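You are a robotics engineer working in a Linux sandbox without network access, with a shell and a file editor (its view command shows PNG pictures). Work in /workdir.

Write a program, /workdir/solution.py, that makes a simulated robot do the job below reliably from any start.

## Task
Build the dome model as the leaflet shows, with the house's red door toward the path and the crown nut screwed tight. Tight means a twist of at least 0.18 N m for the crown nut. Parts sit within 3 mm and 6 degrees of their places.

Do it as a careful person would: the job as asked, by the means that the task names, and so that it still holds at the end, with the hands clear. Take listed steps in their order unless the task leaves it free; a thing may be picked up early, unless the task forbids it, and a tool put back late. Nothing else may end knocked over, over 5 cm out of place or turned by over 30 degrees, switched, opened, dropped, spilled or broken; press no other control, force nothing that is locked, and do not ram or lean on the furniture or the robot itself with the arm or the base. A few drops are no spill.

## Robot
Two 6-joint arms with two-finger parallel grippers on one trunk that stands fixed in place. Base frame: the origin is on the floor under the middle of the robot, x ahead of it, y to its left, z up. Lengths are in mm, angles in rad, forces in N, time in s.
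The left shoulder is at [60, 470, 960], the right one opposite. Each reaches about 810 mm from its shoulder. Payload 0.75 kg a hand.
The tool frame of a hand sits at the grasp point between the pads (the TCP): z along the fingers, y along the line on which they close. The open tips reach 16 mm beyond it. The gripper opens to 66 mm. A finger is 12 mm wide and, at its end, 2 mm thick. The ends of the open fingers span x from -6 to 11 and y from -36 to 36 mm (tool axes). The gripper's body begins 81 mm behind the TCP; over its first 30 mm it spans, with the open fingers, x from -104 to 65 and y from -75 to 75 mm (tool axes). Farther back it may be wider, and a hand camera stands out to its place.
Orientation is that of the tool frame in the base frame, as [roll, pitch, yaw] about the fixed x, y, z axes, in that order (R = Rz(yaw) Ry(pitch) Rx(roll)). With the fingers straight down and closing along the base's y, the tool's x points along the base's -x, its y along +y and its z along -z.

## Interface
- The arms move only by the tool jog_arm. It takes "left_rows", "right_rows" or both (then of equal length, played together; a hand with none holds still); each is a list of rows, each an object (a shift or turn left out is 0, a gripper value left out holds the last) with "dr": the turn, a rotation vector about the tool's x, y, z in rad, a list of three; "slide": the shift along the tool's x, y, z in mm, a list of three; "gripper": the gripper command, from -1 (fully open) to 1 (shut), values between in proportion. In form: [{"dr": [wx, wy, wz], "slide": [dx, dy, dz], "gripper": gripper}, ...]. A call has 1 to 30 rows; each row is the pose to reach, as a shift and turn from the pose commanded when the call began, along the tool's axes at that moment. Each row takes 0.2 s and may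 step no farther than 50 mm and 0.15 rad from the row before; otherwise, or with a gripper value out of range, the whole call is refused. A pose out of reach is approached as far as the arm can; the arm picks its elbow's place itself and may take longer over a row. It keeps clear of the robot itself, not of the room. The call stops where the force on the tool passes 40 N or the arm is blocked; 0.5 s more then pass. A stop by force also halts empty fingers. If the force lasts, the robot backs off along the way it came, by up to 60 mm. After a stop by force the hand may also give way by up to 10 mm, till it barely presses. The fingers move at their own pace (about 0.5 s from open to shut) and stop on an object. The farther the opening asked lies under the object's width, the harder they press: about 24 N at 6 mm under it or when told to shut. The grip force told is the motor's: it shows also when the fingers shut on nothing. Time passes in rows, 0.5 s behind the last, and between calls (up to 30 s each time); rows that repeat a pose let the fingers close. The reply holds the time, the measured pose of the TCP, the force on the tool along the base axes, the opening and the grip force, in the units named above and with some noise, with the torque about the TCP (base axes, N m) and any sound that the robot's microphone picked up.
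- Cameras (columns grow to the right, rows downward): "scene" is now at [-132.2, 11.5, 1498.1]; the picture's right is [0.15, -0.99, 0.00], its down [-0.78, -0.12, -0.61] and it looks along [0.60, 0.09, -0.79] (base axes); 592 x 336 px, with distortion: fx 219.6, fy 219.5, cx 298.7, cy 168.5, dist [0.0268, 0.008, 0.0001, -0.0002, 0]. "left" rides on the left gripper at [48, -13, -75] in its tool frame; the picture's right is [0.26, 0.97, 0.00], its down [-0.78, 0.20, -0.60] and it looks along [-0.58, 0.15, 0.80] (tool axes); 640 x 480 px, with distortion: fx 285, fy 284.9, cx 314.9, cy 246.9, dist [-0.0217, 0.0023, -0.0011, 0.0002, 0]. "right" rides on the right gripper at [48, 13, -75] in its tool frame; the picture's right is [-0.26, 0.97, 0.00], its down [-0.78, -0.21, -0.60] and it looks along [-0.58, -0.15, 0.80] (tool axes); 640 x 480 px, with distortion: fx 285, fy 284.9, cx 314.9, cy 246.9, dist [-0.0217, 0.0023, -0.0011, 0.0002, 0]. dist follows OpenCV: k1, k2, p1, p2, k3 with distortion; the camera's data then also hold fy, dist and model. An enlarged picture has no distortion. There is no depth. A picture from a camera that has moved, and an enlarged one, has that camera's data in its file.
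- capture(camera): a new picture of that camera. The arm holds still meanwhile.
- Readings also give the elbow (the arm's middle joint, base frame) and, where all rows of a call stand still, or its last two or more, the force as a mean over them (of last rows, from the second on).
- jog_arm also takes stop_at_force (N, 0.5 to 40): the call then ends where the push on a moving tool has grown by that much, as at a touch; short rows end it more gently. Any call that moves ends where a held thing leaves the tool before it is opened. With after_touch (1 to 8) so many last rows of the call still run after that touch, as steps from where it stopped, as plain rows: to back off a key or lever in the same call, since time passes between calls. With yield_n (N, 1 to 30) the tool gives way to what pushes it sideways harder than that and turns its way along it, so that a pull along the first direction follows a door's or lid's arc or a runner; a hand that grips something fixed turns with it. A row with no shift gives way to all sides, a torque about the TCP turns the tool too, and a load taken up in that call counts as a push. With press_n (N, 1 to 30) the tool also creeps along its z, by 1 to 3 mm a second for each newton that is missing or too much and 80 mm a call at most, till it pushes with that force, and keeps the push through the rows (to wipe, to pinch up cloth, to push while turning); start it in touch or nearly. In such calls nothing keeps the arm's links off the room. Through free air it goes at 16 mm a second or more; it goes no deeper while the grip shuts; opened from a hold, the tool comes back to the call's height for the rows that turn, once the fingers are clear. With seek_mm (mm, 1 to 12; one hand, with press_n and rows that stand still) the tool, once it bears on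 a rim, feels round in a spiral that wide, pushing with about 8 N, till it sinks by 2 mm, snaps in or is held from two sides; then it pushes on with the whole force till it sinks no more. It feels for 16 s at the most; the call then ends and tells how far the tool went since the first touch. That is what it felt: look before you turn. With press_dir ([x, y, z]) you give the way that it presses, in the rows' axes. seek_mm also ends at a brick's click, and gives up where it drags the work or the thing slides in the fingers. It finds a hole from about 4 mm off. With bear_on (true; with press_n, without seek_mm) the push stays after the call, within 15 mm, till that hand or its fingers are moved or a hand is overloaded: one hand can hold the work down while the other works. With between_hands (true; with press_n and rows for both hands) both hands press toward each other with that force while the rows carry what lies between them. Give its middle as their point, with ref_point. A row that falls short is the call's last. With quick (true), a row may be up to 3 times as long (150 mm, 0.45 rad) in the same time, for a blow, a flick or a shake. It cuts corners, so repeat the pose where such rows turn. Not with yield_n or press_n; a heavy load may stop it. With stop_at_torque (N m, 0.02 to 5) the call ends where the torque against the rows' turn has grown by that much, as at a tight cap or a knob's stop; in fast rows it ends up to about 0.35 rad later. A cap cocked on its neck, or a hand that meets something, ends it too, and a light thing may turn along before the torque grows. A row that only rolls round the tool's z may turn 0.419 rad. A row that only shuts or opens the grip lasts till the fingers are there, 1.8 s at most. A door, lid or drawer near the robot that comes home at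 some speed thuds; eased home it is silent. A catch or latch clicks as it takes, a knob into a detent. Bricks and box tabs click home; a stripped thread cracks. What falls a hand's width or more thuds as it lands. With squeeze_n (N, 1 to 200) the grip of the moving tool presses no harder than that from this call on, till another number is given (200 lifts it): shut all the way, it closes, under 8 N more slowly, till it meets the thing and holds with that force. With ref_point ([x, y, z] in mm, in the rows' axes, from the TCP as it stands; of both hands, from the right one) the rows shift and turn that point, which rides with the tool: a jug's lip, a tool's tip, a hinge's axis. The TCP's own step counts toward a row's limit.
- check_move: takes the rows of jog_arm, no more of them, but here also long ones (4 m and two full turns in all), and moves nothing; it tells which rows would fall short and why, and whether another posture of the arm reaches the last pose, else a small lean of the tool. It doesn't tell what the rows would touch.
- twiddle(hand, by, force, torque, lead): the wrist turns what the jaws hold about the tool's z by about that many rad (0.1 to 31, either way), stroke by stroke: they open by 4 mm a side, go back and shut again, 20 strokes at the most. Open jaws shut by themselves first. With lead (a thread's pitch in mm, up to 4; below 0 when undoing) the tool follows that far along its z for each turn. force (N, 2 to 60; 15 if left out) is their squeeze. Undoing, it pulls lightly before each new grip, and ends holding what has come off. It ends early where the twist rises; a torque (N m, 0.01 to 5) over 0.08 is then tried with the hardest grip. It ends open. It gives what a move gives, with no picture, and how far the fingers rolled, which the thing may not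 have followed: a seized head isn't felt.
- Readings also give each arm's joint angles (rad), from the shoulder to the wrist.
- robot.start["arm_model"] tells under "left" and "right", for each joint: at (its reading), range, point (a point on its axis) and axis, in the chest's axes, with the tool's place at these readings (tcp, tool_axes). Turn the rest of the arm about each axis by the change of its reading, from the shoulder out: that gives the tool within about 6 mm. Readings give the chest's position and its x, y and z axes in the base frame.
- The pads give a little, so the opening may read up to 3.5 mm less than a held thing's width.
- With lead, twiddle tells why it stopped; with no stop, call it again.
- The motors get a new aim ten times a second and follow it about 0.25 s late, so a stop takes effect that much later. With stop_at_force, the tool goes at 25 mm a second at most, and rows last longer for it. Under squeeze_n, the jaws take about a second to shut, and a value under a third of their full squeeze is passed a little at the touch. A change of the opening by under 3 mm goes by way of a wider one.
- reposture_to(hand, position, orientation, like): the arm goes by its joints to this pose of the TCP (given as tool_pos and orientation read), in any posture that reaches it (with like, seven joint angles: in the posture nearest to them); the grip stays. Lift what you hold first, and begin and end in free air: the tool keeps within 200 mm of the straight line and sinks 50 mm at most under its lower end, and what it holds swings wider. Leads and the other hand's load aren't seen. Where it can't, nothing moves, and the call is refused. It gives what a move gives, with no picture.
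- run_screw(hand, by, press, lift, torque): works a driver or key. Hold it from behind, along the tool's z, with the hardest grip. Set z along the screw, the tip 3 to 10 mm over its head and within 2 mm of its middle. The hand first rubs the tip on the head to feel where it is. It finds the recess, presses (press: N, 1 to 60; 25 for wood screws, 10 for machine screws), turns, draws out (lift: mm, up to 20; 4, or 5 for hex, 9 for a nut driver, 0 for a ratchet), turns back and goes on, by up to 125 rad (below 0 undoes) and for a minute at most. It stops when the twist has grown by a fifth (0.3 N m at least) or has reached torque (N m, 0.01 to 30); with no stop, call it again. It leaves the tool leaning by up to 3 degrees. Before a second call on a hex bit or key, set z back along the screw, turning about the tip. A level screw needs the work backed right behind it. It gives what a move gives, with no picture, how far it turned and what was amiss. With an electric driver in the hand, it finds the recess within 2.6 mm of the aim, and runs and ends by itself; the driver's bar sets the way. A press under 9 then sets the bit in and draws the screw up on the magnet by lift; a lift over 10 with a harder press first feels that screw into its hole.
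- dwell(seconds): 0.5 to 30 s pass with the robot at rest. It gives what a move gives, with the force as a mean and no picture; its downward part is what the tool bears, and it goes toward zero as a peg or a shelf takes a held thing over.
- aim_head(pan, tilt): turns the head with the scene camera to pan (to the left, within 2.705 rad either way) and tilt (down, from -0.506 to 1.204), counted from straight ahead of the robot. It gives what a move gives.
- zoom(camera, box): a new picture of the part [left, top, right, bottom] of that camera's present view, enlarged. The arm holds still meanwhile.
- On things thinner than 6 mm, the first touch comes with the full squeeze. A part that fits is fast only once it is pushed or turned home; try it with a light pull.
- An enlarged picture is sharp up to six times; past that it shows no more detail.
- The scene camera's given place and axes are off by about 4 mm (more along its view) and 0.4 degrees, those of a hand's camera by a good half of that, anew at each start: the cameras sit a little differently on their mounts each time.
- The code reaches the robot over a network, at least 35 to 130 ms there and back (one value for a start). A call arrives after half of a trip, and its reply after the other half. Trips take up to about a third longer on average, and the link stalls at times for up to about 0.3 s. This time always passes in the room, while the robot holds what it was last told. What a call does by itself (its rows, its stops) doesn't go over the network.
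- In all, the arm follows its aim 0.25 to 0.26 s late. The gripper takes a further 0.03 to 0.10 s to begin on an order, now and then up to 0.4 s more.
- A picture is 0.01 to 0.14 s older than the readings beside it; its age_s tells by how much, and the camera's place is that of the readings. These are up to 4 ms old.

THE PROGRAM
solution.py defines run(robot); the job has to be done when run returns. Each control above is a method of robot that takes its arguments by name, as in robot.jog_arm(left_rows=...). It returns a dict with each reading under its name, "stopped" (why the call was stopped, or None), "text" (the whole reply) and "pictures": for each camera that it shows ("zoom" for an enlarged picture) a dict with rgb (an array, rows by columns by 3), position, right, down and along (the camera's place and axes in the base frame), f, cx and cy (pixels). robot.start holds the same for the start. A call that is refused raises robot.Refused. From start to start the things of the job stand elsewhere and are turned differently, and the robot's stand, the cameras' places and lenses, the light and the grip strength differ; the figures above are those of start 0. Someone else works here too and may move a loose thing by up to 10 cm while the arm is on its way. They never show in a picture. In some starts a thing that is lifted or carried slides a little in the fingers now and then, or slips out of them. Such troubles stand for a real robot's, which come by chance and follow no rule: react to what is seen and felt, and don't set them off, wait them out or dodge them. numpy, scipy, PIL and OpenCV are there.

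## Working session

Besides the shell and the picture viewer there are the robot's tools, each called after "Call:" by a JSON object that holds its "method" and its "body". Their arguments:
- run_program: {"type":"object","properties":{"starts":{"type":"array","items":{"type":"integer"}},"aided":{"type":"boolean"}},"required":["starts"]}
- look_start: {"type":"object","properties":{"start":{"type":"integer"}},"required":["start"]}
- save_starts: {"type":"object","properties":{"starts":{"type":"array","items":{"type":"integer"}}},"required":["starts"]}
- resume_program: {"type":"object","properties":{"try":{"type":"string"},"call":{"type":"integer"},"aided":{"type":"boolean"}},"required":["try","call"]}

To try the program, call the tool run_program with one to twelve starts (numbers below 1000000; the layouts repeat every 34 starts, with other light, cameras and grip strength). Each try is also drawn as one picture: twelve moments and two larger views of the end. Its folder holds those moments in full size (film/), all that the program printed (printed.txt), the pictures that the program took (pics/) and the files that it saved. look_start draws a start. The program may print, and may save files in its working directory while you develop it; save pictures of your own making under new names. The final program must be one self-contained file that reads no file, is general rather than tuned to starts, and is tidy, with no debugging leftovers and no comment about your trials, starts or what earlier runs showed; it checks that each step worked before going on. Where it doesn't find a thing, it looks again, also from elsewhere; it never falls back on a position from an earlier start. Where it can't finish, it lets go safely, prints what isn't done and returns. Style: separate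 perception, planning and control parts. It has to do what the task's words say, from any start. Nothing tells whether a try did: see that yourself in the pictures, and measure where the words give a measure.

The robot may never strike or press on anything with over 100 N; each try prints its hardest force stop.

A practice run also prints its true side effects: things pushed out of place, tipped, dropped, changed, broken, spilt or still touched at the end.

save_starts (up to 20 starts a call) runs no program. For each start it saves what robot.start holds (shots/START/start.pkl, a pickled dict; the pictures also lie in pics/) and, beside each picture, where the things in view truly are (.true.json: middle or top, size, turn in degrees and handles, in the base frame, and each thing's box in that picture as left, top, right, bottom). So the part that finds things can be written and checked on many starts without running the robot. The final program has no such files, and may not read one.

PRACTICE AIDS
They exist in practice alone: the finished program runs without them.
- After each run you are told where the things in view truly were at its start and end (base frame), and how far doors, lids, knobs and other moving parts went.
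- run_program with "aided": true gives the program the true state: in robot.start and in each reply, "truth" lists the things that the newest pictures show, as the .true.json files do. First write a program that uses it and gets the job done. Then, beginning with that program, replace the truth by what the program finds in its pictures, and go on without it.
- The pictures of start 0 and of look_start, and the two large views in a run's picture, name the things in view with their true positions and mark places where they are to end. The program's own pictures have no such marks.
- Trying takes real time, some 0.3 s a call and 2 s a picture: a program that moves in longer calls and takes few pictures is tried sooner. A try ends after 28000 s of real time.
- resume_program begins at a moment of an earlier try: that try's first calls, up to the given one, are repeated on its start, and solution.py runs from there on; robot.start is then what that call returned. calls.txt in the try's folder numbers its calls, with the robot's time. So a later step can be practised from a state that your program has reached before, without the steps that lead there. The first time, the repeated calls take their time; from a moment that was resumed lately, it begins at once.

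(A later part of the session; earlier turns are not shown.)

```bash
cd /workdir; cat src/j_motion.py src/h_places.py; cat /tmp/ph.py; cat /tmp/ms.sh; cat dev/harness.py
```

```text
# =============================================================================
# Control: moving a hand and taking pictures
# =============================================================================

class Setback(Exception):
    """A step did not work out."""


class Link:
    """The robot's calls; each reply brings the belief up to date."""

    def __init__(self, robot, belief, reply):
        self.robot, self.belief, self.reply = robot, belief, reply

    def call(self, name, **arguments):
        try:
            reply = getattr(self.robot, name)(**arguments)
        except self.robot.Refused as refusal:
            raise Setback(f"{name} was refused: {refusal}") from refusal
        if "left_width" in reply:
            self.reply = reply
            self.belief.take_readings(reply)
        return reply


def finger_command(width):
    return float(np.clip(1 - 2 * width / OPEN, -1, 1))


def eased(path, stride=48.0):
    """Rows along a path in joint space that start and end slowly."""
    path = np.array(path)
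    along = np.concatenate([[0], np.cumsum(np.linalg.norm(np.diff(path, axis=0) * PathFinder.SCALE, axis=1) + 1e-6)])
    stops = [0.0]
    while stops[-1] < along[-1]:
        stops.append(stops[-1] + min(stride, stride / 4 + 0.55 * min(stops[-1], along[-1] - stops[-1] - stride / 4)))
    return np.array([np.interp(stops[1:], along, column) for column in path.T]).T


def short_steps(start, aims):
    """Poses that lead through some aims in steps that one row may take."""
    steps = []
    for aim in aims:
        change = to_twist(inv(start) @ aim)
        count = int(max(norm(change[:3]) / 47, norm(change[3:]) / 0.125)) + 1
        steps += [between(start, aim, (k + 1) / count) for k in range(count)]
        start = aim
    return steps


class Hand:
    """Moves one arm. Its joints sag under their load and trail their command by some play, so the
    command leads the wanted pose by both, and by a trim that is learnt from the readings."""

    GIVE = np.array([0, 2.7, 2.4, 10, 10, 0]) * 1e-3
    PLAY = np.array([2.3, 4.0, 8.0, 3.5, 3.3, 2.5]) * 1e-3
    PLAY_PER_LOAD = np.array([0, 1.4, 0, 0, 0, 0]) * 1e-3
    STIFFNESS = np.array([43, 265, 227, 78, 37, 10.4])
    RUN_UP = np.array([5, 14, 14, 8, 8, 8]) * 1e-3
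    FULL_SQUEEZE = 200

    def __init__(self, link, side):
        self.link, self.side, self.arm = link, side, link.belief.arms[side]
        self.aim, self.lost = tool_pose(side, self.arm.read), True
        self.trim, self.trend = np.zeros(6), np.zeros(6)
        self.span, self.gripping, self.squeeze = OPEN, False, self.FULL_SQUEEZE

    @property
    def load(self):
        """The thing in the fingers, if any."""
        return next(iter(self.link.belief.held(self.arm)), None)

    @property
    def hold(self):
        return Hold(self.side, inv(self.load.local), self.span)

    def lead(self, read):
        load = arm_load(self.side, read)
        return (self.PLAY + self.PLAY_PER_LOAD * np.abs(load)) * self.trend - self.GIVE * load

    def regain_aim(self):
        """Sets the command afresh to where the tool is; it must be in free air."""
        self.trim, self.trend = np.zeros(6), np.zeros(6)
        aim = tool_pose(self.side, self.arm.read + self.lead(self.arm.read))
        self.link.call("reposture_to", hand=self.side, position=aim[:3, 3].tolist(),
                       orientation=Rotation.from_matrix(aim[:3, :3]).as_euler("xyz").tolist())
        self.aim, self.lost = aim, False

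    def send(self, aims, gripper=None, squeeze=FULL_SQUEEZE):
        """Takes the command through some poses, in as few calls as it can.

        It goes on after a row that lagged, and after a stop for a thing having left the tool unless the fingers
        have shut on nothing.
        """
        aims, options, halts = list(aims), {}, 0
        if gripper is not None:
            self.gripping = gripper == 1
        if gripper == 1 and squeeze != self.squeeze:
            self.squeeze = options["squeeze_n"] = squeeze
        while aims:
            aims = short_steps(self.aim, aims)
            twists = [to_twist(inv(self.aim) @ aim) for aim in aims[:30]]
            twists = itertools.takewhile(lambda twist: norm(twist[3:]) < 1.9, twists)
            rows = [{"slide": twist[:3].tolist(), "dr": twist[3:].tolist()} for twist in twists]
            if gripper is not None:
                rows[0]["gripper"] = gripper
            reply = self.link.call("jog_arm", **{self.side + "_rows": rows}, **options)
            trouble = reply["stopped"] or next((reply[key] for key in reply if "out of reach" in key), None)
            halt = re.search(r"row (\d+).*(left the tool|short by \d\.)", str(trouble))
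            if not trouble:
                self.aim, aims = aims[len(rows) - 1], aims[len(rows):]
            elif halt and halts < 3 and (not self.gripping or self.arm.width > 2):
                halts += 1
                self.aim, aims = tool_pose(self.side, self.arm.read), aims[min(int(halt[1]), len(aims) - 1):]
            else:
                self.aim, self.lost = tool_pose(self.side, self.arm.read), True
                raise Setback(f"the {self.side} arm stopped: {trouble}")

    def play(self, joints, learn=True, torques=None, wait=False, **options):
        """Moves the joints through a list of true angles, one row for each, with more torques on them if given.

        With wait, the fingers move first.
        """
        reads = [self.arm.reading_for(q) for q in joints]
        pushes = np.zeros((len(reads), 6)) if torques is None else torques / self.STIFFNESS
        aims, last = [self.aim] * wait, self.arm.read
        for read, push in zip(reads, pushes):
            moving = np.abs(read - last) > 1.5e-3
            self.trend = np.where(moving, np.sign(read - last), self.trend)
            last = np.where(moving, read, last)
            aims.append(tool_pose(self.side, read + self.lead(read) + self.trim + push))
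        self.send(aims, **options)
        if learn:
            self.trim = np.clip(self.trim + 0.55 * (reads[-1] - self.arm.read), -0.04, 0.04)

    def follow(self, tools, **options):
        """Moves the tool through a list of true poses."""
        joints = solve_joints(self.side, np.array(tools))
        if joint_room(joints).min() < -0.12:
            raise Setback(f"the {self.side} arm does not reach there")
        self.play(joints, **options)

    def glide(self, T, stride=12.0, **options):
        """Moves the tool in a straight line to a true pose, slowing down at the end."""
        start = self.arm.pose
        change = to_twist(inv(start) @ T)
        length, left = max(norm(change[:3]), 200 * norm(change[3:])), [0.0]
        while left[-1] + min(stride, 3 + left[-1]) < length - 2:
            left.append(left[-1] + min(stride, 3 + left[-1]))
        self.follow([between(start, T, 1 - distance / (length + 1e-6)) for distance in left[::-1]], **options)

    def run_up(self, start, T):
        """Goes back to a start and comes from there, so that each joint ends on a known side of its play."""
        first, last = solve_joints(self.side, np.array([start, T]))
        way = np.where(np.abs(last - first) > 2e-3, np.sign(last - first), np.where(self.trend < 0, -1, 1))
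        first = last - way * np.maximum(np.abs(last - first), self.RUN_UP)
        self.play([first + (last - first) * share for share in (0.5, 0, 0, 0.35, 0.65, 0.85, 1)])

    def carry_on(self, tools):
        """Moves the command as a list of poses moves from its first, so that no joint crosses its play unasked."""
        joints = solve_joints(self.side, np.array(tools))
        commands = solve_joints(self.side, self.aim) + joints[1:] - joints[0]
        self.send([tool_pose(self.side, q) for q in commands])

    def rock(self, T, point, down, sideways, turns=2):
        """With the tool at T, presses a point of what it holds down and round about, by so many newtons."""
        q = solve_joints(self.side, T)
        forces = [sideways * heading(a) - down * UP for a in np.arange(8 * turns) * np.pi / 4]
        forces = np.array([-0.5 * down * UP] + forces + [-down * UP, -0.3 * down * UP])
        self.play([q] * len(forces), learn=False, torques=forces @ levers(self.side, q, point).T)

    def set_fingers(self, width, **options):
        self.send([self.aim], gripper=finger_command(width), **options)
        return self.arm.width


class Eyes:
    """Takes enlarged pictures and fits the belief to them."""

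    def __init__(self, link, lenses):
        self.link, self.belief, self.lenses = link, link.belief, lenses

    def aim_head(self, pan, tilt):
        self.link.call("aim_head", pan=pan, tilt=tilt)
        self.lenses["scene"] = Picture(self.link.call("capture", camera="scene")["pictures"]["scene"]).balance()
        self.belief.mount_scene(self.lenses["scene"])

    def take(self, name, point=None, radius=None):
        """A picture of a ball round a point, as far as the camera sees it; the whole view if none is given."""
        lens = self.lenses[name]
        half, middle = lens.size / 2, lens.size / 2
        if point is not None:
            seen = apply(inv(self.belief.cameras[name].pose), point)
            if seen[2] > NEAR:
                half = half * np.clip(lens.f * radius * norm(seen) / seen[2] ** 2 / half[1], 1 / 6, 1)
                middle = np.clip(lens.project(seen), half, lens.size - half)
        box = np.concatenate([middle - half, middle + half]).round().astype(int).tolist()
        picture = Picture(self.link.call("zoom", camera=name, box=box)["pictures"]["zoom"])
        picture.gain = lens.gain
        return picture

    def look(self, name, things, point=None, radius=None):
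        """Fits some things to a new picture. The table round the base tells a hand camera's colour cast."""
        fit = Fit(self.belief, name, self.take(name, point, radius)).run(things)
        if name in SIDES and fit.saw(self.belief.base, 100):
            self.lenses[name].balance(fit.surroundings(self.belief.base))
        return fit
# =============================================================================
# Planning: the places of the leaflet
# =============================================================================

EDGE_RADIUS = {HOUSE: 17, ROOF: 14, MAST: 6}
COVERS = {HOUSE: (ROOF,), ROOF: (RIB,), TREE: (RIB,), MAST: (RIB,), RIB: (HOOP, NUT), HOOP: (NUT,)}


class Place:
    """Where a part goes: its pose in another thing, and how far above this it meets the rim."""

    def __init__(self, name, shape, parent, local, entry):
        self.name, self.shape, self.parent, self.local, self.entry = name, shape, parent, local, entry

    @property
    def pose(self):
        return self.parent.pose @ self.local

    @property
    def aim(self):
        """The pose in which the part is brought in."""
        return self.pose

    @property
    def marks(self):
        """The things that tell where the place is."""
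        return [self.parent, *self.parent.carriers]

    def seat(self, thing):
        """The nearest of the poses in which a thing sits here, in the parent's frame."""
        turn = yaw_of(inv(self.pose) @ thing.pose)
        return self.local @ pose(R=rot_z(turn - wrap(turn, 2 * np.pi / (thing.shape.symmetry or 3600))))

    def offset(self, thing):
        return inv(self.parent.pose @ self.seat(thing)) @ thing.pose

    def misfit(self, thing):
        """How far a thing is from this place, as a share of the 3 mm and 6 degrees that are allowed."""
        T, centre = self.offset(thing), thing.shape.centre
        return max(norm(apply(T, centre) - centre) / 3, norm(rotvec(T)) / (6 * DEG))

    def stray(self, offset):
        """How far to the side the part's leading edge is, at an offset from its aim."""
        return norm(offset[:2, 3]) + EDGE_RADIUS.get(self.shape, 0) * abs(yaw_of(offset))


class RibPlace(Place):
    """A rib's foot goes into a socket of the base, its top into a slot of the mast."""

    MOUTH = rib_point(RIB_INNER, np.arccos(24 / RIB_INNER))

    def __init__(self, name, base, mast, turn):
        super().__init__(name, RIB, base, pose(RIB_RADIUS * heading(turn) + TURF * UP, rot_z(turn)), 14.0)
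        self.mast = mast

    @property
    def aim(self):
        """Turned toward the slot as it stands, and leaning back so that the foot goes in first."""
        slots = [24 * heading(turn) + 133 * UP for turn in RIB_TURNS]
        slots = apply(inv(self.pose) @ self.mast.pose, slots)
        x, y, _ = slots[np.argmax(slots[:, 0])]
        return self.pose @ pose(R=rot_z(np.clip(y / x, -2.5 * DEG, 2.5 * DEG)) @ rot_y(1.5 * DEG))

    @property
    def marks(self):
        return [self.parent, self.mast]

    def stray(self, offset):
        return max(norm(offset[:2, 3]), 0.8 * abs(apply(offset, self.MOUTH)[1]))


class NutPlace(Place):
    """The nut is set on the start of the thread; it is in its place anywhere down the thread."""

    def __init__(self, name, mast):
        super().__init__(name, NUT, mast, pose((0, 0, THREAD_START)), STUD_TOP - THREAD_START)

    def seat(self, thing):
        height = (inv(self.pose) @ thing.pose)[2, 3]
        return shifted(super().seat(thing), UP * np.clip(height, THREAD_END - THREAD_START, 0))


def leaflet(belief):
    """The places, in the order of the leaflet's steps; the far ribs come before the near ones."""
    base, (house,), (mast,) = belief.base, belief.all_of(HOUSE), belief.all_of(MAST)
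    return [Place("house", HOUSE, base, pose((*FRAME_AT, TURF), rot_z(-np.pi / 2)), 5.5),
            Place("roof", ROOF, house, pose((0, 0, 25.2)), 6.8),
            Place("right tree", TREE, base, pose((*TREE_AT[1], TURF)), 12.5),
            Place("left tree", TREE, base, pose((*TREE_AT[0], TURF)), 12.5),
            Place("mast", MAST, base, pose((0, 0, TURF)), 24),
            *[RibPlace(f"rib {n}", base, mast, turn) for n, turn in enumerate(RIB_TURNS[[5, 0, 4, 1, 3, 2]], 1)],
            Place("hoop", HOOP, base, pose((0, 0, 103.7)), 12),
            NutPlace("crown nut", mast)]
import sys; sys.path.insert(0,'/workdir/dev')
from replay import *
import re
def q_of(e,reach=4):
    pl,st=e.search(reach); g,w=settle(np.zeros(len(e)),pl,st,1.0); return w
for run in sys.argv[1:]:
    log=open(f'/workdir/runs/{run}/log.txt').read(); n0=int(re.findall(r'\[(\d+)\] step mast set in',log)[-1]); P=pics_of(run); L=looks_of(run)
    job=load_ck(sorted(glob.glob(f'/workdir/runs/{run}/ck_*.pkl'))[0])
    for l in [l for l in L if n0-10<=l[0]<=n0+9 and l[0] in P]:
        k=[i for i,t in enumerate(l[3]) if t[0]=='mast' and t[2] is not None]
        if not k: continue
        k=k[0]; pic=Picture(load_data(P[l[0]])); pic.gain=job.eyes.lenses[l[1]].gain; items=items_of(l); T=items[k][1]; out=[]
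        for a in range(-30,30,5):
            items[k]=(MAST.mesh,T@pose(R=rot_z(a*DEG))); e=Edges(Drawing(pic,l[2],items),MAST.mesh,inv(l[2])@items[k][1]); out.append(q_of(e).mean())
        out=np.array(out); print(run[4:],l[0]-n0,l[1][0],'best %3d'%(np.argmax(out)*5-30),(out*100).astype(int),len(e))
(OMP_NUM_THREADS=1 python3 /tmp/ms_test.py 0 2 > /tmp/ms0.txt 2>&1 & OMP_NUM_THREADS=1 python3 /tmp/ms_test.py 1 2 > /tmp/ms1.txt 2>&1; wait); sort /tmp/ms0.txt /tmp/ms1.txt
# ---- dev harness (not part of the final program)
import pickle as _pickle, glob as _glob, json as _json, os as _os, time as _time, traceback as _tb
np.set_printoptions(precision=2, suppress=True, linewidth=220)
NAMES={'plywood rib':RIB,'model tree':TREE,'dome mast':MAST,'model house':HOUSE,'house roof':ROOF,'pink hoop':HOOP,'crown nut':NUT}
OVERLAYS=CHECKPOINTS=True; CK=None; _LOG=[None]; _R=[None]
def log(*w):
    if _LOG[0] is None: _LOG[0]=open('log.txt','w',1)
    print(*w,file=_LOG[0])
_print=print
def print(*w,**k):
    if 'file' not in k and _R[0] is not None: log(f'!! [{_R[0].n}]',*w)
    _print(*w,**k)
class Logged:
    def __init__(s,robot,first=0): s.r=robot; s.start=robot.start; s.Refused=robot.Refused; s.n=first; s.f=open('calls.pkl','wb'); _R[0]=s
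    def __getattr__(s,name):
        def f(**a):
            t=_time.time(); r=getattr(s.r,name)(**a); s.n+=1
            _pickle.dump((s.n,name,a,{k:v for k,v in r.items() if k!='pictures'},_time.time()-t),s.f); s.f.flush()
            odd=[l for l in r.get('text','').split('\n') if 'sound' in l or 'heard' in l]
            if odd or r.get('stopped'): log(f'   [{s.n}] !',r.get('stopped'),*odd)
            return r
        return f
def _globals_by_id():
    d={}
    for k,v in list(globals().items()):
        if isinstance(v,Shape): d[id(v)]=('g',k); d[id(v.mesh)]=('m',k)
        elif isinstance(v,type) and v.__module__==Shape.__module__: d[id(v)]=('g',k)
    return d
def checkpoint(robot,state,tag):
    ids=_globals_by_id()
    class P(_pickle.Pickler):
        def persistent_id(s,o): return ('r',) if o is robot else ids.get(id(o))
    keep={k:(l.rgb,l.smooth) for k,l in state.eyes.lenses.items()}
    for l in state.eyes.lenses.values(): l.rgb=l.smooth=None
    if CHECKPOINTS:
        with open(f'ck_{robot.n}.pkl','wb') as f: P(f).dump(state)
    for k,l in state.eyes.lenses.items(): l.rgb,l.smooth=keep[k]
    log(f'== checkpoint {robot.n} {tag}')
def load_checkpoint(robot,path):
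    class U(_pickle.Unpickler):
        def persistent_load(s,p): return robot if p[0]=='r' else globals()[p[1]] if p[0]=='g' else globals()[p[1]].mesh
    robot.n=int(path.split('ck_')[-1][:-4]); return U(open(path,'rb')).load()
def _overlay(pic,cam,items,gamma=0.8):
    dr=Drawing(pic,cam,items); im=(255*(pic.rgb[:,:,::-1]/255.)**gamma).astype(np.uint8).copy()
    for m,T in items:
        e=Edges(dr,m,inv(cam)@T,spacing=5,most=5000)
        for p in e.pixel: cv2.circle(im,tuple(np.round(p*16).astype(int)),9,(255,255,0),-1,cv2.LINE_AA,4)
    return im
def tw(T): return to_twist(T)*np.r_[1,1,1,[1/DEG]*3]
def _wrap(cls,name,after,before=lambda *a,**k:None):
    old=getattr(cls,name)
    def new(*a,**k):
        b=before(*a,**k); r=old(*a,**k); after(r,b,*a,**k); return r
    setattr(cls,name,new)
def _after_look(f,b,s,name,things,point=None,radius=None):
    n=_R[0].n
    log(f'   [{n}] look {name}:',' '.join(f'{t.shape.name}:{m.quality:.2f}/{m.plain_count()}' for t,m in f.results.items()))
    _pickle.dump((n,name,f.camera_pose,[(t.shape.name,t.pose,f.results[t].quality if t in f.results else None) for t in s.belief.things],{k:(a.joints,a.width) for k,a in s.belief.arms.items()}),open('looks.pkl','ab'))
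_wrap(Eyes,'look',_after_look)
def _show(tag): return lambda r,b,s,*a,**k: log(f'   [{_R[0].n}] {tag}',tw(s.offset),'stray %.1f'%s.place.stray(s.offset),r if r is not None else '')
for _k in('line_up','enter','seat','rock','measure'): _wrap(Insertion,_k,_show(_k))
_wrap(Insertion,'release',lambda r,b,s: log('   placed',s.place.name,tw(s.place.offset(s.thing)),'misfit %.2f'%s.place.misfit(s.thing)))
_wrap(Skills,'see_load',lambda r,b,s,h,*a,**k: log('   in hand',tw(pose(-PAD)@h.load.local@inv(b)@pose(PAD)),'w',h.arm.width),lambda s,h,*a,**k:h.load and h.load.local)
_wrap(Skills,'close_on',lambda r,b,s,h,t,hold: log(f'   [{_R[0].n}] grip',h.arm.width,hold.width,s.link.reply[h.side+'_grip_force'],tw(t.local@hold.tool)))
for _k in('pick','onward'): _wrap(Router,_k,lambda r,b,s,*a: log(f'[{_R[0].n}] step',s.thing.shape.name,r.kind,'%.2f'%r.cost,*((r.hold.side,apply(r.hold.tool,PAD),r.hold.width) if r.hold else ()),'%.1fs'%(_time.time()-b)),lambda *a:_time.time())
_wrap(Screwing,'get_ready',lambda r,b,s: log('   swing',s.swing.side,s.swing.lean/DEG,s.swing.first/DEG,s.swing.last/DEG,s.watcher))
_wrap(Screwing,'stroke',lambda r,b,s,a: log(f'   [{_R[0].n}] stroke %.0f to %.0f twist %.2f w %.1f'%(a/DEG,s.turn/DEG,s.twist,s.hand.arm.width),s.skills.link.reply[s.hand.side+'_grip_force'],apply(s.hand.arm.pose,PAD)-apply(s.tool(s.turn),PAD)))
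_wrap(Screwing,'measure',lambda r,b,s,a: log('   nut',r,s.nut.local[2,3].round(2),'mast',tw(s.mast.local)[:5],'base',tw(s.belief.base.local)[[0,1,5]]))
_wrap(Job,'inspect',lambda r,b,s: log('   inspect',*['%s %.2f'%(p.name,p.misfit(t)) for p,t in b.items()]),lambda s:dict(s.filled))
_wrap(Job,'work',lambda *a:None,lambda s: checkpoint(_R[0],s,getattr(s.next_place(),'name','screw')))
_wrap(Job,'recover',lambda *a:None,lambda s: checkpoint(_R[0],s,'recover'))
_admit=admit
def admit(belief,name,picture,thing,guesses,leaning=()):
    r=_admit(belief,name,picture,thing,guesses,leaning); log(f'   [{_R[0].n}] admit {name}',thing.shape.name,r,np.array([g[0] for g in guesses]),np.array([g[0] for g in leaning]),*((thing.middle,thing.pose[2,:3],round(yaw_of(thing.pose)/DEG)) if r else ())); return r
_fif=find_in_fingers
def find_in_fingers(belief,fits,thing,more=()):
    b=thing.local; r=_fif(belief,fits,thing,more)
    if r is not fits: log(f'   [{_R[0].n}] SLID',thing.shape.name,tw(pose(-PAD)@thing.local@inv(b)@pose(PAD)),*[f'{f.name}:{f.results[thing].quality:.2f}>{g.results[thing].quality:.2f}' for f,g in zip(fits,r) if thing in f.results and thing in g.results])
    return r
_run=run
def run(robot):
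    robot=Logged(robot)
    try:
        if CK:
            job=load_checkpoint(robot,CK); job.belief.take_readings(robot.start); job.begin=lambda:None
            if 'resumed' in globals(): resumed(job)
            del job.begin; Job.begin=lambda s:None; job.run(); job.finish()
        else: _run(robot)
    except Exception: log(_tb.format_exc()); raise
_bear=find_bearings
def find_bearings(belief,side,picture):
    r=_bear(belief,side,picture); P=belief.P; st=belief.snapshot(); f=Fit(belief,side,picture).run(belief.things); belief.P=P; belief.restore(st)
    log(f'   [{_R[0].n}] bearings {side}',r,belief.arms[side].errors[0]/DEG,' '.join(f'{t.shape.name}:{m.quality:.2f}/{m.plain_count()}' for t,m in f.results.items())); return r
```

```bash
cd /workdir; cat src/e_view.py src/f_belief.py
```

```text
# =============================================================================
# Perception: pictures, drawing shapes into them and finding their edges
# =============================================================================

NEAR = 12.0
HUE_AXES = np.array([[1, -0.8], [0, 1.6], [-1, -0.8]], np.float32)


def hue_of(colours):
    """Two numbers that stay the same in light and shade."""
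    return np.log(np.maximum(colours, 0) + 12) @ HUE_AXES


def light_of(colours):
    return np.log(np.maximum(colours.mean(-1), 0) + 25)


def unclipped(rgb):
    """Gives warm colours back the red that they lose where a picture is too bright."""
    colours = rgb.astype(np.float32)
    bright = rgb[..., 0] > 230
    red, green, blue = colours[bright].T
    colours[bright, 0] = np.maximum(red, green * np.minimum((green / (blue + 1)) ** 0.7, 1.25))
    return colours


class Lens:
    """A camera without distortion."""

    def __init__(self, size, f, centre):
        self.size, self.f, self.centre = np.array(size), float(f), np.array(centre, float)

    def project(self, points):
        """Pixels of points that are given in the camera's frame."""
        return self.f * points[..., :2] / np.maximum(points[..., 2:], 1e-3) + self.centre

    def rays(self, pixels):
        xy = (np.asarray(pixels, float) - self.centre) / self.f
        return np.concatenate([xy, np.ones(xy.shape[:-1] + (1,))], -1)

    def inside(self, pixels, margin=0):
        return np.all((pixels >= margin) & (pixels <= self.size - 1 - margin), axis=-1)


class Picture(Lens):
    """A picture freed of its distortion, with the camera's pose as the robot tells it."""

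    def __init__(self, data):
        rgb = np.ascontiguousarray(data["rgb"], np.uint8)
        super().__init__(rgb.shape[1::-1], data["f"], (data["cx"], data["cy"]))
        if "dist" in data:
            given = np.array([[self.f, 0, data["cx"]], [0, data.get("fy", self.f), data["cy"]], [0, 0, 1.0]])
            ideal = given.copy()
            ideal[1, 1] = self.f
            maps = cv2.initUndistortRectifyMap(given, np.array(data["dist"], float), None, ideal,
                                               tuple(self.size), cv2.CV_32FC1)
            rgb = cv2.remap(rgb, *maps, cv2.INTER_CUBIC, borderMode=cv2.BORDER_REPLICATE)
        self.rgb = rgb
        self.smooth = cv2.GaussianBlur(unclipped(rgb), (0, 0), 0.7)
        u, _, vt = np.linalg.svd(np.array([data["right"], data["down"], data["along"]], float).T)
        self.told = pose(data["position"], u @ vt)
        self.gain = np.ones(3, np.float32)

    def balance(self, colours=None):
        """Takes out the colour cast, by what is grey among some colours, or else in the picture."""
        colours = (self.smooth[::3, ::3] if colours is None else colours).reshape(-1, 3)
        colours = colours[(colours.min(1) > 55) & (colours.max(1) < 240)]
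        for reach in (0.4, 0.2, 0.1):
            grey = colours[np.linalg.norm(hue_of(colours * self.gain), axis=1) < reach]
            if len(grey) > 100:
                self.gain = np.median(grey.mean(1, keepdims=True) / grey, axis=0)
        return self

    def colours(self, pixels):
        """White-balanced colours at a two-dimensional array of pixels."""
        pixels = pixels.astype(np.float32)
        return cv2.remap(self.smooth, pixels[..., 0], pixels[..., 1], cv2.INTER_LINEAR,
                         borderMode=cv2.BORDER_REPLICATE) * self.gain


def clip_near(corners):
    """The part of a polygon that lies before the camera."""
    kept = []
    for a, b in zip(corners, np.roll(corners, -1, 0)):
        if a[2] >= NEAR:
            kept.append(a)
        if (a[2] >= NEAR) != (b[2] >= NEAR):
            kept.append(a + (b - a) * (NEAR - a[2]) / (b[2] - a[2]))
    return np.array(kept)


class Drawing:
    """What a picture should show: nearness (1 / depth), item, material and light of each pixel."""

    def __init__(self, picture, camera, items):
        self.picture = picture
        w, h = picture.size
        self.nearness = np.zeros((h, w), np.float32)
        self.face = np.zeros((h, w), np.int32)
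        self.u = ((np.arange(w) - picture.centre[0]) / picture.f).astype(np.float32)
        self.v = ((np.arange(h) - picture.centre[1]) / picture.f).astype(np.float32)[:, None]
        item, material, rise = [[-1]], [[0]], [[1.0]]
        first = 1
        for i, (mesh, T) in enumerate(items):
            self.draw(mesh, inv(camera) @ T, first)
            first += len(mesh.faces)
            item.append(np.full(len(mesh.faces), i))
            material.append(mesh.materials)
            rise.append(mesh.normals @ T[2, :3])
        self.item, self.material, self.rise = map(np.concatenate, (item, material, rise))
        self.light = np.log(BRIGHTNESS[self.material] * (0.58 + np.where(self.rise > 0, 0.42, 0.15) * self.rise) + 25)

    def draw(self, mesh, T, first):
        picture = self.picture
        points = apply(T, mesh.points)
        if points[:, 2].max() < NEAR:
            return
        pixels = picture.project(points)
        normals = mesh.normals @ T[:3, :3].T
        offsets = (normals * apply(T, mesh.centres)).sum(1)
        behind = points[:, 2] < NEAR
        clipped = behind.any()
        w, h = picture.size
        for i in np.flatnonzero(offsets < -1e-3):
            face = mesh.faces[i]
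            corners = pixels[face]
            if clipped and behind[face].any():
                if behind[face].all():
                    continue
                corners = picture.project(clip_near(points[face]))
            (x0, y0), (x1, y1) = corners.min(0), corners.max(0)
            x0, y0, x1, y1 = max(int(x0), 0), max(int(y0), 0), min(int(x1) + 2, w), min(int(y1) + 2, h)
            if x0 >= x1 or y0 >= y1:
                continue
            mask = np.zeros((y1 - y0, x1 - x0), np.uint8)
            cv2.fillConvexPoly(mask, np.round((corners - (x0, y0)) * 8).astype(np.int32), 1, cv2.LINE_8, 3)
            a, b, c = (normals[i] / offsets[i]).astype(np.float32)
            nearness = np.minimum(a * self.u[x0:x1] + (b * self.v[y0:y1] + c),
                                  np.float32(1 / max(points[face, 2].min(), NEAR)))
            window = self.nearness[y0:y1, x0:x1]
            shown = mask.view(bool) & (nearness > window)
            window[shown] = nearness[shown]
            self.face[y0:y1, x0:x1][shown] = first + i

    def index(self, pixels):
        pixels = np.clip(np.round(pixels).astype(int), 0, self.picture.size - 1)
        return pixels[..., 1], pixels[..., 0]


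class Edges:
    """Points on the edges of one mesh that a picture should show, with the colours on both sides.

    An edge is plain where two materials meet, so that it shows in any light.
    """

    def __init__(self, drawing, mesh, T, spacing=5.0, most=400):
        picture = self.picture = drawing.picture
        points = apply(T, mesh.points)
        front = ((mesh.normals @ T[:3, :3].T) * apply(T, mesh.centres)).sum(1) < 0
        f, g = front[mesh.edge_faces.T]
        ends = mesh.edges[((f != g) | (mesh.sharp & f)) & (points[mesh.edges, 2].min(1) > NEAR)]
        a, b = picture.project(points[ends[:, 0]]), picture.project(points[ends[:, 1]])
        length = np.minimum(np.linalg.norm(b - a, axis=1), 1500) + 1e-6
        along = np.concatenate([[0], np.cumsum(length)])
        at = np.arange(spacing / 2, along[-1], spacing)
        which = np.searchsorted(along, at) - 1
        share = ((at - along[which]) / length[which])[:, None]
        where = points[ends[which, 0]] * (1 - share) + points[ends[which, 1]] * share
        normal = unit(b - a)[which][:, ::-1] * (1, -1)
        pixel = picture.project(where)
        left, right = (drawing.index(pixel + side * normal) for side in (-2.0, 2.0))
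        nearest = np.maximum(drawing.nearness[left], drawing.nearness[right])
        farthest = np.minimum(drawing.nearness[left], drawing.nearness[right])
        depth = where[:, 2]
        slack = 1.0 + 3.0 * depth / picture.f
        faces = np.c_[drawing.face[left], drawing.face[right]]
        keep = (picture.inside(pixel, 3) & (faces[:, 0] != faces[:, 1])
                & (nearest * (depth - 3 * slack) < 1) & (farthest * (depth - slack) < 1))
        for side in (-6.0, -2.0, 2.0, 6.0):
            beside = drawing.index(pixel + side * normal)
            material = drawing.material[drawing.face[beside]]
            keep &= material != MATERIALS.index("robot")
            if MATERIALS.index("finger") not in mesh.materials:
                keep &= (material != MATERIALS.index("finger")) | (drawing.nearness[beside] * (depth - 1) < 1)
        materials, light = drawing.material[faces], np.diff(drawing.light[faces])[:, 0]
        coloured = np.linalg.norm(np.diff(HUES[materials], axis=1)[:, 0], axis=1) > 0.27
        keep = np.flatnonzero(keep & (coloured | (np.abs(light) > 0.12)))
        if len(keep) > most:
            keep = keep[np.linspace(0, len(keep) - 1, most).astype(int)]
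        self.ends, self.share = ends[which[keep]], share[keep]
        self.points, self.pixel, self.normal = apply(inv(T), where[keep]), pixel[keep], normal[keep]
        self.hues, self.light, self.coloured = HUES[materials[keep]], light[keep], coloured[keep]
        self.akin = (self.hues[:, :, 0].min(1) > 0.5) & (np.ptp(self.hues[:, :, 1], axis=1) < 0.4)
        self.mixed = np.ptp(materials[keep], axis=1) > 0
        self.plain = (self.coloured & ~self.akin) | (self.mixed & (np.abs(self.light) > 0.5))

    def __len__(self):
        return len(self.pixel)

    def strength(self, before, after, chosen=slice(None)):
        """How well a step between two colours matches the expected one, from 0 to 1.

        A face with a sheen on it is paler than its material, and stands out by its brightness instead;
        a warm one may be burnt out altogether.
        """
        hues, light = self.hues[chosen, :, None], self.light[chosen, None]
        change = hues[:, 1] - hues[:, 0]
        size = np.linalg.norm(change, axis=2) + 1e-6
        seen = hue_of(before) - hues[:, 0], hue_of(after) - hues[:, 1]
        share = 1 + ((seen[1] - seen[0]) * change).sum(2) / size ** 2
        rise = light_of(after) - light_of(before)
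        warmth = before[..., :2].mean(2), after[..., :2].mean(2)
        by_hue, by_sheen, by_glare = ramp(share, 0.17, 0.5), 0.0, 0.0
        for side, sign, colours in ((0, 1, before), (1, -1, after)):
            along = (seen[side] * change).sum(2) / size
            across = (seen[side] ** 2).sum(2) - along ** 2
            depth = np.linalg.norm(hues[:, side], axis=2)
            by_hue = by_hue * ramp(sign * along / size, 0.6, 0.31) / (1 + (across / (0.2 + 0.25 * depth) ** 2) ** 2)
            pale = (depth > 0.3) / (1 + (((seen[side] + 0.35 * hues[:, side]) ** 2).sum(2) / 0.03) ** 2)
            by_sheen = by_sheen + pale * ramp(colours.mean(2), 150, 180) * ramp(-sign * rise, 0.2, 0.4)
            burnt = (hues[:, side, :, 0] > 0.5) * ramp(warmth[side], 205, 228) * ramp(warmth[side] - warmth[1 - side], 6, 22)
            by_glare = by_glare + burnt / (1 + ((seen[1 - side] ** 2).sum(2) / 0.2) ** 2)
        by_hue = np.maximum(by_hue, 0.9 * np.maximum(by_sheen * ramp(share, 0, 0.12), 0.9 * by_glare))
        leeway = np.where(self.mixed & self.akin, 0.5, 0.06)[chosen, None]
        by_light = np.tanh(np.maximum(rise * np.sign(light), 0) / (0.4 * np.abs(light) + 0.08))
        by_light = by_light / (1 + (((seen[1] - seen[0]) ** 2).sum(2) / leeway) ** 2)
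        return np.where(self.coloured[chosen, None], by_hue, by_light)

    def search(self, reach):
        """Looks across each edge; gives the places of its three best matches and their strengths."""
        offsets = np.arange(-reach - 2, reach + 3)
        colours = self.picture.colours(self.pixel[:, None] + offsets[:, None] * self.normal[:, None])
        steps = colours[:, 2:] - colours[:, :-2]
        towards = unit((self.hues[:, 1] - self.hues[:, 0]) @ np.linalg.pinv(HUE_AXES))
        slope = np.where(self.coloured[:, None], np.einsum("nkc,nc->nk", steps, towards) + 0.5 * np.abs(steps.mean(2)),
                         steps.mean(2) * np.sign(self.light)[:, None])
        strength = self.strength(colours[:, :-4], colours[:, 4:])
        low, mid, high = slope[:, :-2], slope[:, 1:-1], slope[:, 2:]
        strength = strength * ((mid >= low) & (mid > high) & (mid > 0))
        place = offsets[2:-2] + 0.5 * (high - low) / np.maximum(2 * mid - low - high, 1e-6)
        best = np.argsort(-strength, axis=1)[:, :3]
        return np.clip(np.take_along_axis(place, best, 1), -99, 99), np.take_along_axis(strength, best, 1)

    def jacobian(self, T):
        """Offsets along the normals with the mesh at T, and their change with a twist of the mesh."""
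        points = apply(T, self.points)
        offset = ((self.picture.project(points) - self.pixel) * self.normal).sum(1)
        z = points[:, 2:]
        pull = np.c_[self.normal, -(self.normal * points[:, :2] / z).sum(1)] * self.picture.f / z
        pull = pull @ T[:3, :3]
        return offset, np.c_[pull, np.cross(self.points, pull)]


def settle(offset, places, strengths, sigma):
    """Soft choice among the matches of each edge point: (gap to its match, weight)."""
    gaps = places - offset[:, None]
    weights = strengths ** 2 * np.exp(-0.5 * (gaps / sigma) ** 2)
    total = weights.sum(1)
    return (weights * gaps).sum(1) / (total + 1e-9), total / (total + 0.15)

# =============================================================================
# Perception: what is known about the arms, the cameras and the things
# =============================================================================

def spread(shift, turn):
    """Standard deviations of a twist; each argument is one number or three, the turn in degrees."""
    return np.concatenate([np.broadcast_to(shift, 3), np.broadcast_to(turn, 3) * DEG])


class Frame:
    """A pose that is known in a parent frame, up to a small twist."""

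    def __init__(self, parent, local, index):
        self.parent, self.local, self.index = parent, local, index

    @property
    def pose(self):
        return self.local if self.parent is None else self.parent.pose @ self.local

    def jacobian(self, size):
        """The twist of this frame, in its own axes, for each unknown."""
        J = np.zeros((6, size)) if self.parent is None else adjoint(inv(self.local)) @ self.parent.jacobian(size)
        J[:, self.index] += np.eye(6)
        return J

    def state(self):
        return self.local

    def restore(self, state, step):
        self.local = state @ from_twist(step[self.index])


class Thing(Frame):
    """A frame with a shape. It counts as long as it is found, together with all that it stands on."""

    def __init__(self, parent, local, index, shape):
        super().__init__(parent, local, index)
        self.shape, self.mesh, self.found = shape, shape.mesh, False

    @property
    def carriers(self):
        return [self.parent, *self.parent.carriers] if isinstance(self.parent, Thing) else []
< truncated lines 304-389 >
... self.P = np.pad(self.P, (0, len(sigmas)))
        index = np.arange(size, len(self.P))
        self.P[index, index] = np.square(sigmas)
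        return index

    def add(self, parent, shape=None):
        index = self.grow(np.zeros(6))
        frame = Frame(parent, np.eye(4), index) if shape is None else Thing(parent, np.eye(4), index, shape)
        self.frames.append(frame)
        return frame

    def mount_scene(self, lens):
        self.mounts["scene"] = lens.told
        self.put(self.cameras["scene"], None, lens.told, spread((4, 4, 6), 0.45))

    def put(self, frame, parent, local, sigmas):
        """Forgets what was known of a frame and gives it a new pose."""
        frame.parent, frame.local, frame.found = parent, local, True
        self.P[frame.index] = self.P[:, frame.index] = 0
        self.loosen(frame, sigmas)

    def loosen(self, frame, sigmas, at=None):
        """Lets a frame have moved by so much, along the axes of a pose in it."""
        A = np.eye(6) if at is None else adjoint(at)
        self.P[np.ix_(frame.index, frame.index)] += (A * np.square(sigmas)) @ A.T

    def tie(self, frame, other, shares):
        """Lets a frame share the error of another, along some of its axes."""
        F = np.eye(len(self.P))
        F[frame.index] += np.diag(shares) @ adjoint(inv(frame.pose) @ other.pose) @ other.jacobian(len(F))
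        self.P = F @ self.P @ F.T

    def unsettle(self):
        """Doubts what has been learnt about the offsets of the joints."""
        for arm in self.arms.values():
            self.P[arm.index[:6], arm.index[:6]] += (0.4 * ArmFrame.OFFSET) ** 2

    def attach(self, frame, parent):
        """Hands a frame over to another parent, where it is."""
        F = np.eye(len(self.P))
        F[frame.index] = self.relative(frame, parent)
        frame.parent, frame.local = parent, inv(parent.pose) @ frame.pose
        self.P = F @ self.P @ F.T

    def lose(self, thing):
        if thing.parent in self.arms.values():
            self.attach(thing, self.table)
        thing.found = False

    def held(self, arm):
        return [thing for thing in self.things if thing.parent is arm]

    def relative(self, frame, other):
        """The twist of a frame against another, in its own axes, for each unknown."""
        size = len(self.P)
        return frame.jacobian(size) - adjoint(inv(frame.pose) @ other.pose) @ other.jacobian(size)

    def covariance(self, frame, other, point=(0, 0, 0)):
        """Covariance, along the base axes, of a point of a frame against another frame."""
        J = frame.pose[:3, :3] @ np.c_[np.eye(3), -skew(point)] @ self.relative(frame, other)
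        return J @ self.P @ J.T

    def doubt(self, frame, other, point=(0, 0, 0)):
        """Its standard deviation in the worst direction."""
        return float(np.sqrt(max(np.linalg.eigvalsh(self.covariance(frame, other, point))[-1], 0)))

    def take_readings(self, reply):
        """Follows the arms to their new readings; the farther they went, the less is known of their play."""
        for side, arm in self.arms.items():
            read = solve_joints(side, read_pose(reply, side))
            if arm.read is not None:
                moved = np.abs(read - arm.read).max()
                kept, play = np.exp(-moved / 0.8 - 0.03 * min(moved / 0.01, 1)), arm.index[12:]
                arm.errors = arm.errors * [[1], [1], [kept]]
                self.P[play] *= kept
                self.P[:, play] *= kept
                self.P[play, play] += (1 - kept ** 2) * ArmFrame.PLAY ** 2
            arm.read, arm.load, arm.width = read, arm_load(side, read), float(reply[side + "_width"])

    def take_camera(self, name, picture):
        """Gives the pose of a picture in its camera's frame; an arm may have crept since its reading."""
        told = self.mounts[name]
        if name in self.arms:
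            arm = self.arms[name]
            T = tool_pose(name, arm.read)
            told = T @ told
            arm.read = solve_joints(name, shifted(T, picture.told[:3, 3] - told[:3, 3] - self.biases[name]))
        return pose(R=told[:3, :3].T @ picture.told[:3, :3])

    def snapshot(self):
        return [frame.state() for frame in self.frames]

    def restore(self, snapshot, step=None):
        step = np.zeros(len(self.P)) if step is None else step
        for frame, state in zip(self.frames, snapshot):
            frame.restore(state, step)

    def robot_items(self):
        """The meshes of both arms with their poses; a camera's own housing comes under its name."""
        items = []
        for side, arm in self.arms.items():
            T = arm.pose
            items += [(FINGERS[sign], T @ pose((0, sign * arm.width / 2, 0)), None) for sign in (1, -1)]
            items += [(HAND_MESH, T, None), (CAMERA_MESH[side], T, side)]
            items += [(LINK_MESH, link, None) for link in link_poses(side, arm.joints)]
        return items

    def items(self, camera_name):
        """All that a camera may see."""
        return ([(thing.mesh, thing.pose) for thing in self.things]
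                + [(mesh, T) for mesh, T, owner in self.robot_items() if owner != camera_name])


def read_pose(reply, side):
    return pose(reply[side + "_tool_pos"], Rotation.from_euler("xyz", reply[side + "_orientation"]).as_matrix())


# =============================================================================
# Perception: fitting the belief to a picture
# =============================================================================

LEAST_QUALITY = {NUT.mesh: 0.25, HOUSE.mesh: 0.35, TREE.mesh: 0.35}


class Finger:
    """A finger as something to be fitted."""

    def __init__(self, arm, sign):
        self.arm, self.mesh, self.local = arm, FINGERS[sign], pose((0, sign * arm.width / 2, 0))

    @property
    def pose(self):
        return self.arm.pose @ self.local

    def jacobian(self, size):
        return adjoint(inv(self.local)) @ self.arm.jacobian(size)


class Match:
    """The edges of one thing in one picture, and how they move with the unknowns."""

    def __init__(self, fit, drawing, thing):
        self.thing = thing
        self.T = inv(fit.camera_pose) @ thing.pose
        self.edges = Edges(drawing, thing.mesh, self.T)
        self.link = fit.belief.relative(thing, fit.camera)
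        self.quality = self.overall = 0.0
        if len(self.edges):
            self.J = self.edges.jacobian(self.T)[1]
            self.middle = self.edges.points.mean(0)

    def __len__(self):
        return len(self.edges)

    @property
    def good(self):
        return self.quality > LEAST_QUALITY.get(self.thing.mesh, 0.45)

    def plain_count(self):
        return int(self.edges.plain.sum())

    def pixel_doubt(self, P):
        """Standard deviation of the edges' offsets in the picture."""
        variance = np.einsum("ni,ij,nj->n", self.J, self.link @ P @ self.link.T, self.J)
        return float(np.sqrt(max(np.percentile(variance, 85), 0)))

    def shift_link(self):
        """The shift of the thing's middle in the picture, for each unknown."""
        x, y, z = apply(self.T, self.middle)
        lens = self.edges.picture.f / z * np.array([[1, 0, -x / z], [0, 1, -y / z]])
        return lens @ self.T[:3, :3] @ np.c_[np.eye(3), -skew(self.middle)] @ self.link

    def best_shift(self, mean, covariance):
        """Slides the edges over the picture; gives the best shift, its step and how well it matched."""
        edges = self.edges
        reach = np.minimum(3.5 * np.sqrt(np.diag(covariance)) + 2, 160)
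        step = max(1.5, reach.max() / 22)
        shifts = np.stack(np.meshgrid(*[np.arange(-r, r + step, step) for r in reach]), -1).reshape(-1, 2)
        penalty = np.einsum("ni,ij,nj->n", shifts, np.linalg.inv(covariance + np.eye(2)), shifts)
        shifts, penalty = shifts[penalty < 13] + mean, penalty[penalty < 13]
        chosen = np.flatnonzero(edges.plain) if self.plain_count() >= 15 else np.arange(len(edges))
        chosen = chosen[::1 + len(chosen) // 110]
        at, gap = edges.pixel[chosen, None] + shifts, edges.normal[chosen, None] * (0.7 * step + 1.5)
        score = edges.strength(edges.picture.colours(at - gap), edges.picture.colours(at + gap), chosen).mean(0)
        best = np.argmax(score - 0.008 * penalty)
        return shifts[best], step, score[best]

    def information(self, step, sigma):
        """What the edges say about the unknowns after a step; errors that all edges share limit it."""
        gap, weight = settle(self.J @ (self.link @ step), self.places, self.strengths, sigma)
        plain = self.edges.plain
        self.overall = float(weight.mean())
        self.quality = float(weight[plain].mean()) if plain.sum() >= 10 else self.overall
        weight = weight * np.where(plain, 1, 0.5) / max(sigma, 1.0) ** 2
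        H, b = self.J.T @ (self.J * weight[:, None]), self.J.T @ (weight * gap)
        seen = apply(self.T, self.middle)
        ray, distance = self.T[:3, :3].T @ unit(seen), norm(seen)
        shared = np.diag(spread(np.hypot(0.08, 0.2 * distance / self.edges.picture.f), 0.12) ** 2)
        shared[:3, :3] += np.outer(ray, ray) * (distance * (0.001 + 0.25 / (self.edges.pixel.std(0).max() + 1))) ** 2
        A = adjoint(pose(self.middle))
        damp = np.linalg.inv(np.eye(6) + H @ A @ shared @ A.T)
        return self.link.T @ damp @ H @ self.link, self.link.T @ damp @ b


class Fit:
    """Corrects the belief by one picture; results holds the match of each thing in view."""

    def __init__(self, belief, name, picture):
        self.belief, self.name, self.picture = belief, name, picture
        self.camera, self.turn = belief.cameras[name], belief.take_camera(name, picture)
        self.results = {}

    @property
    def camera_pose(self):
        return self.camera.pose @ self.turn

    def matches(self, things):
        drawing = Drawing(self.picture, self.camera_pose, self.belief.items(self.name))
        found = [Match(self, drawing, thing) for thing in things if self.in_view(thing)]
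        return sorted([match for match in found if len(match) >= 14], key=lambda match: -match.plain_count())

    def in_view(self, thing):
        points = apply(inv(self.camera_pose) @ thing.pose, thing.mesh.points)
        pixels = self.picture.project(points[points[:, 2] > NEAR])
        return len(pixels) > 0 and np.all(pixels.max(0) > 0) and np.all(pixels.min(0) < self.picture.size)

    def slide(self, matches):
        """A first, coarse step; gives it with the covariance that is left."""
        step, P = np.zeros(len(self.belief.P)), self.belief.P
        for match in matches:
            link = match.shift_link()
            covariance = link @ P @ link.T
            if np.trace(covariance) > 5:
                shift, grain, score = match.best_shift(link @ step, covariance)
                if score > 0.25:
                    gain = P @ link.T @ np.linalg.inv(covariance + np.eye(2) * (0.5 * grain + 0.7) ** 2)
                    step, P = step + gain @ (shift - link @ step), P - gain @ link @ P
        return step, P

    def refine(self, matches, step, P):
        """Pulls the edges onto their matches; gives the whole step and the covariance that is left."""
        prior, more = self.belief.P, np.zeros(len(step))
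        for match in matches:
            match.reach = int(np.clip(3 * match.pixel_doubt(P) + 2, 4, 24))
            match.places, match.strengths = match.edges.search(match.reach)
        for share in (1, 0.8, 0.6, 0.45, 0.3, 0.15, 0, 0):
            H, b = np.zeros_like(prior), np.zeros(len(step))
            for match in matches:
                more_H, more_b = match.information(more, 0.9 * (match.reach / 1.6) ** share)
                H, b = H + more_H, b + more_b
            P = np.linalg.solve(np.eye(len(H)) + prior @ H, prior)
            more = P @ (b + H @ (step + more)) - step
        return step + more, (P + P.T) / 2, max(np.abs(m.J @ (m.link @ more)).max() for m in matches)

    def run(self, things, rounds=4):
        belief, before = self.belief, self.belief.snapshot()
        matches = self.matches(things)
        step, P = self.slide(matches)
        stale = step.any()
        for _ in range(rounds):
            if stale:
                belief.restore(before, step)
                matches = self.matches(things)
            if not matches:
                break
            step, P, moved = self.refine(matches, step, P)
            if moved < 3:
                break
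            stale = True
        self.results.update({match.thing: match for match in matches})
        good = [match.thing for match in matches if match.good]
        if good and len(good) == len(matches):
            belief.restore(before, step)
            belief.P = P
            return self
        belief.restore(before)
        return self.run(good, rounds) if good else self

    def blotchiness(self, thing):
        """How far a thing's pixels are from the colours and the shading that its faces should have."""
        mesh, picture = thing.mesh, self.picture
        drawing = Drawing(picture, self.camera_pose, [(mesh, thing.pose), *self.belief.items(self.name)])
        shown = cv2.erode((drawing.item[drawing.face] == 0).astype(np.uint8), np.ones((3, 3))) > 0
        faces, colours = drawing.face[shown] - 1, picture.smooth[shown] * picture.gain
        if len(faces) < 20:
            return 1.0
        materials, light = mesh.materials[faces], light_of(colours)
        terms = np.c_[materials[:, None] == np.unique(materials), mesh.normals[faces]]
        shading = light - terms @ np.linalg.lstsq(terms, light, rcond=None)[0]
        hues = hue_of(colours) - HUES[materials]
        return float(np.sqrt(np.mean(shading ** 2 + 0.2 * ((hues - np.median(hues, axis=0)) ** 2).sum(1))))

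    def surroundings(self, thing):
        """The colours, as they are in the picture, of the table round a thing."""
        edges = self.results[thing].edges
        sides = edges.pixel[:, None] + np.array([-8, -5, 5, 8])[:, None] * edges.normal[:, None]
        return self.picture.colours(sides)[np.repeat(~edges.hues.any(2), 2, axis=1)] / self.picture.gain

    def showed(self, thing, least):
        """The thing should show with at least so many plain edge points."""
        return thing in self.results and self.results[thing].plain_count() >= least

    def saw(self, thing, least=20):
        return self.showed(thing, least) and self.results[thing].good

    def missed(self, thing, least=25):
        """The thing should have shown, and there is hardly a trace of it."""
        return self.showed(thing, least) and self.results[thing].quality < 0.17


def agreed(fits, thing):
    """Some fit saw a thing, and none with about as good a view of it missed it."""
    most = max((fit.results[thing].plain_count() for fit in fits if fit.saw(thing)), default=0)
    return most > 0 and not any(fit.missed(thing, max(25, most / 2)) for fit in fits)
```

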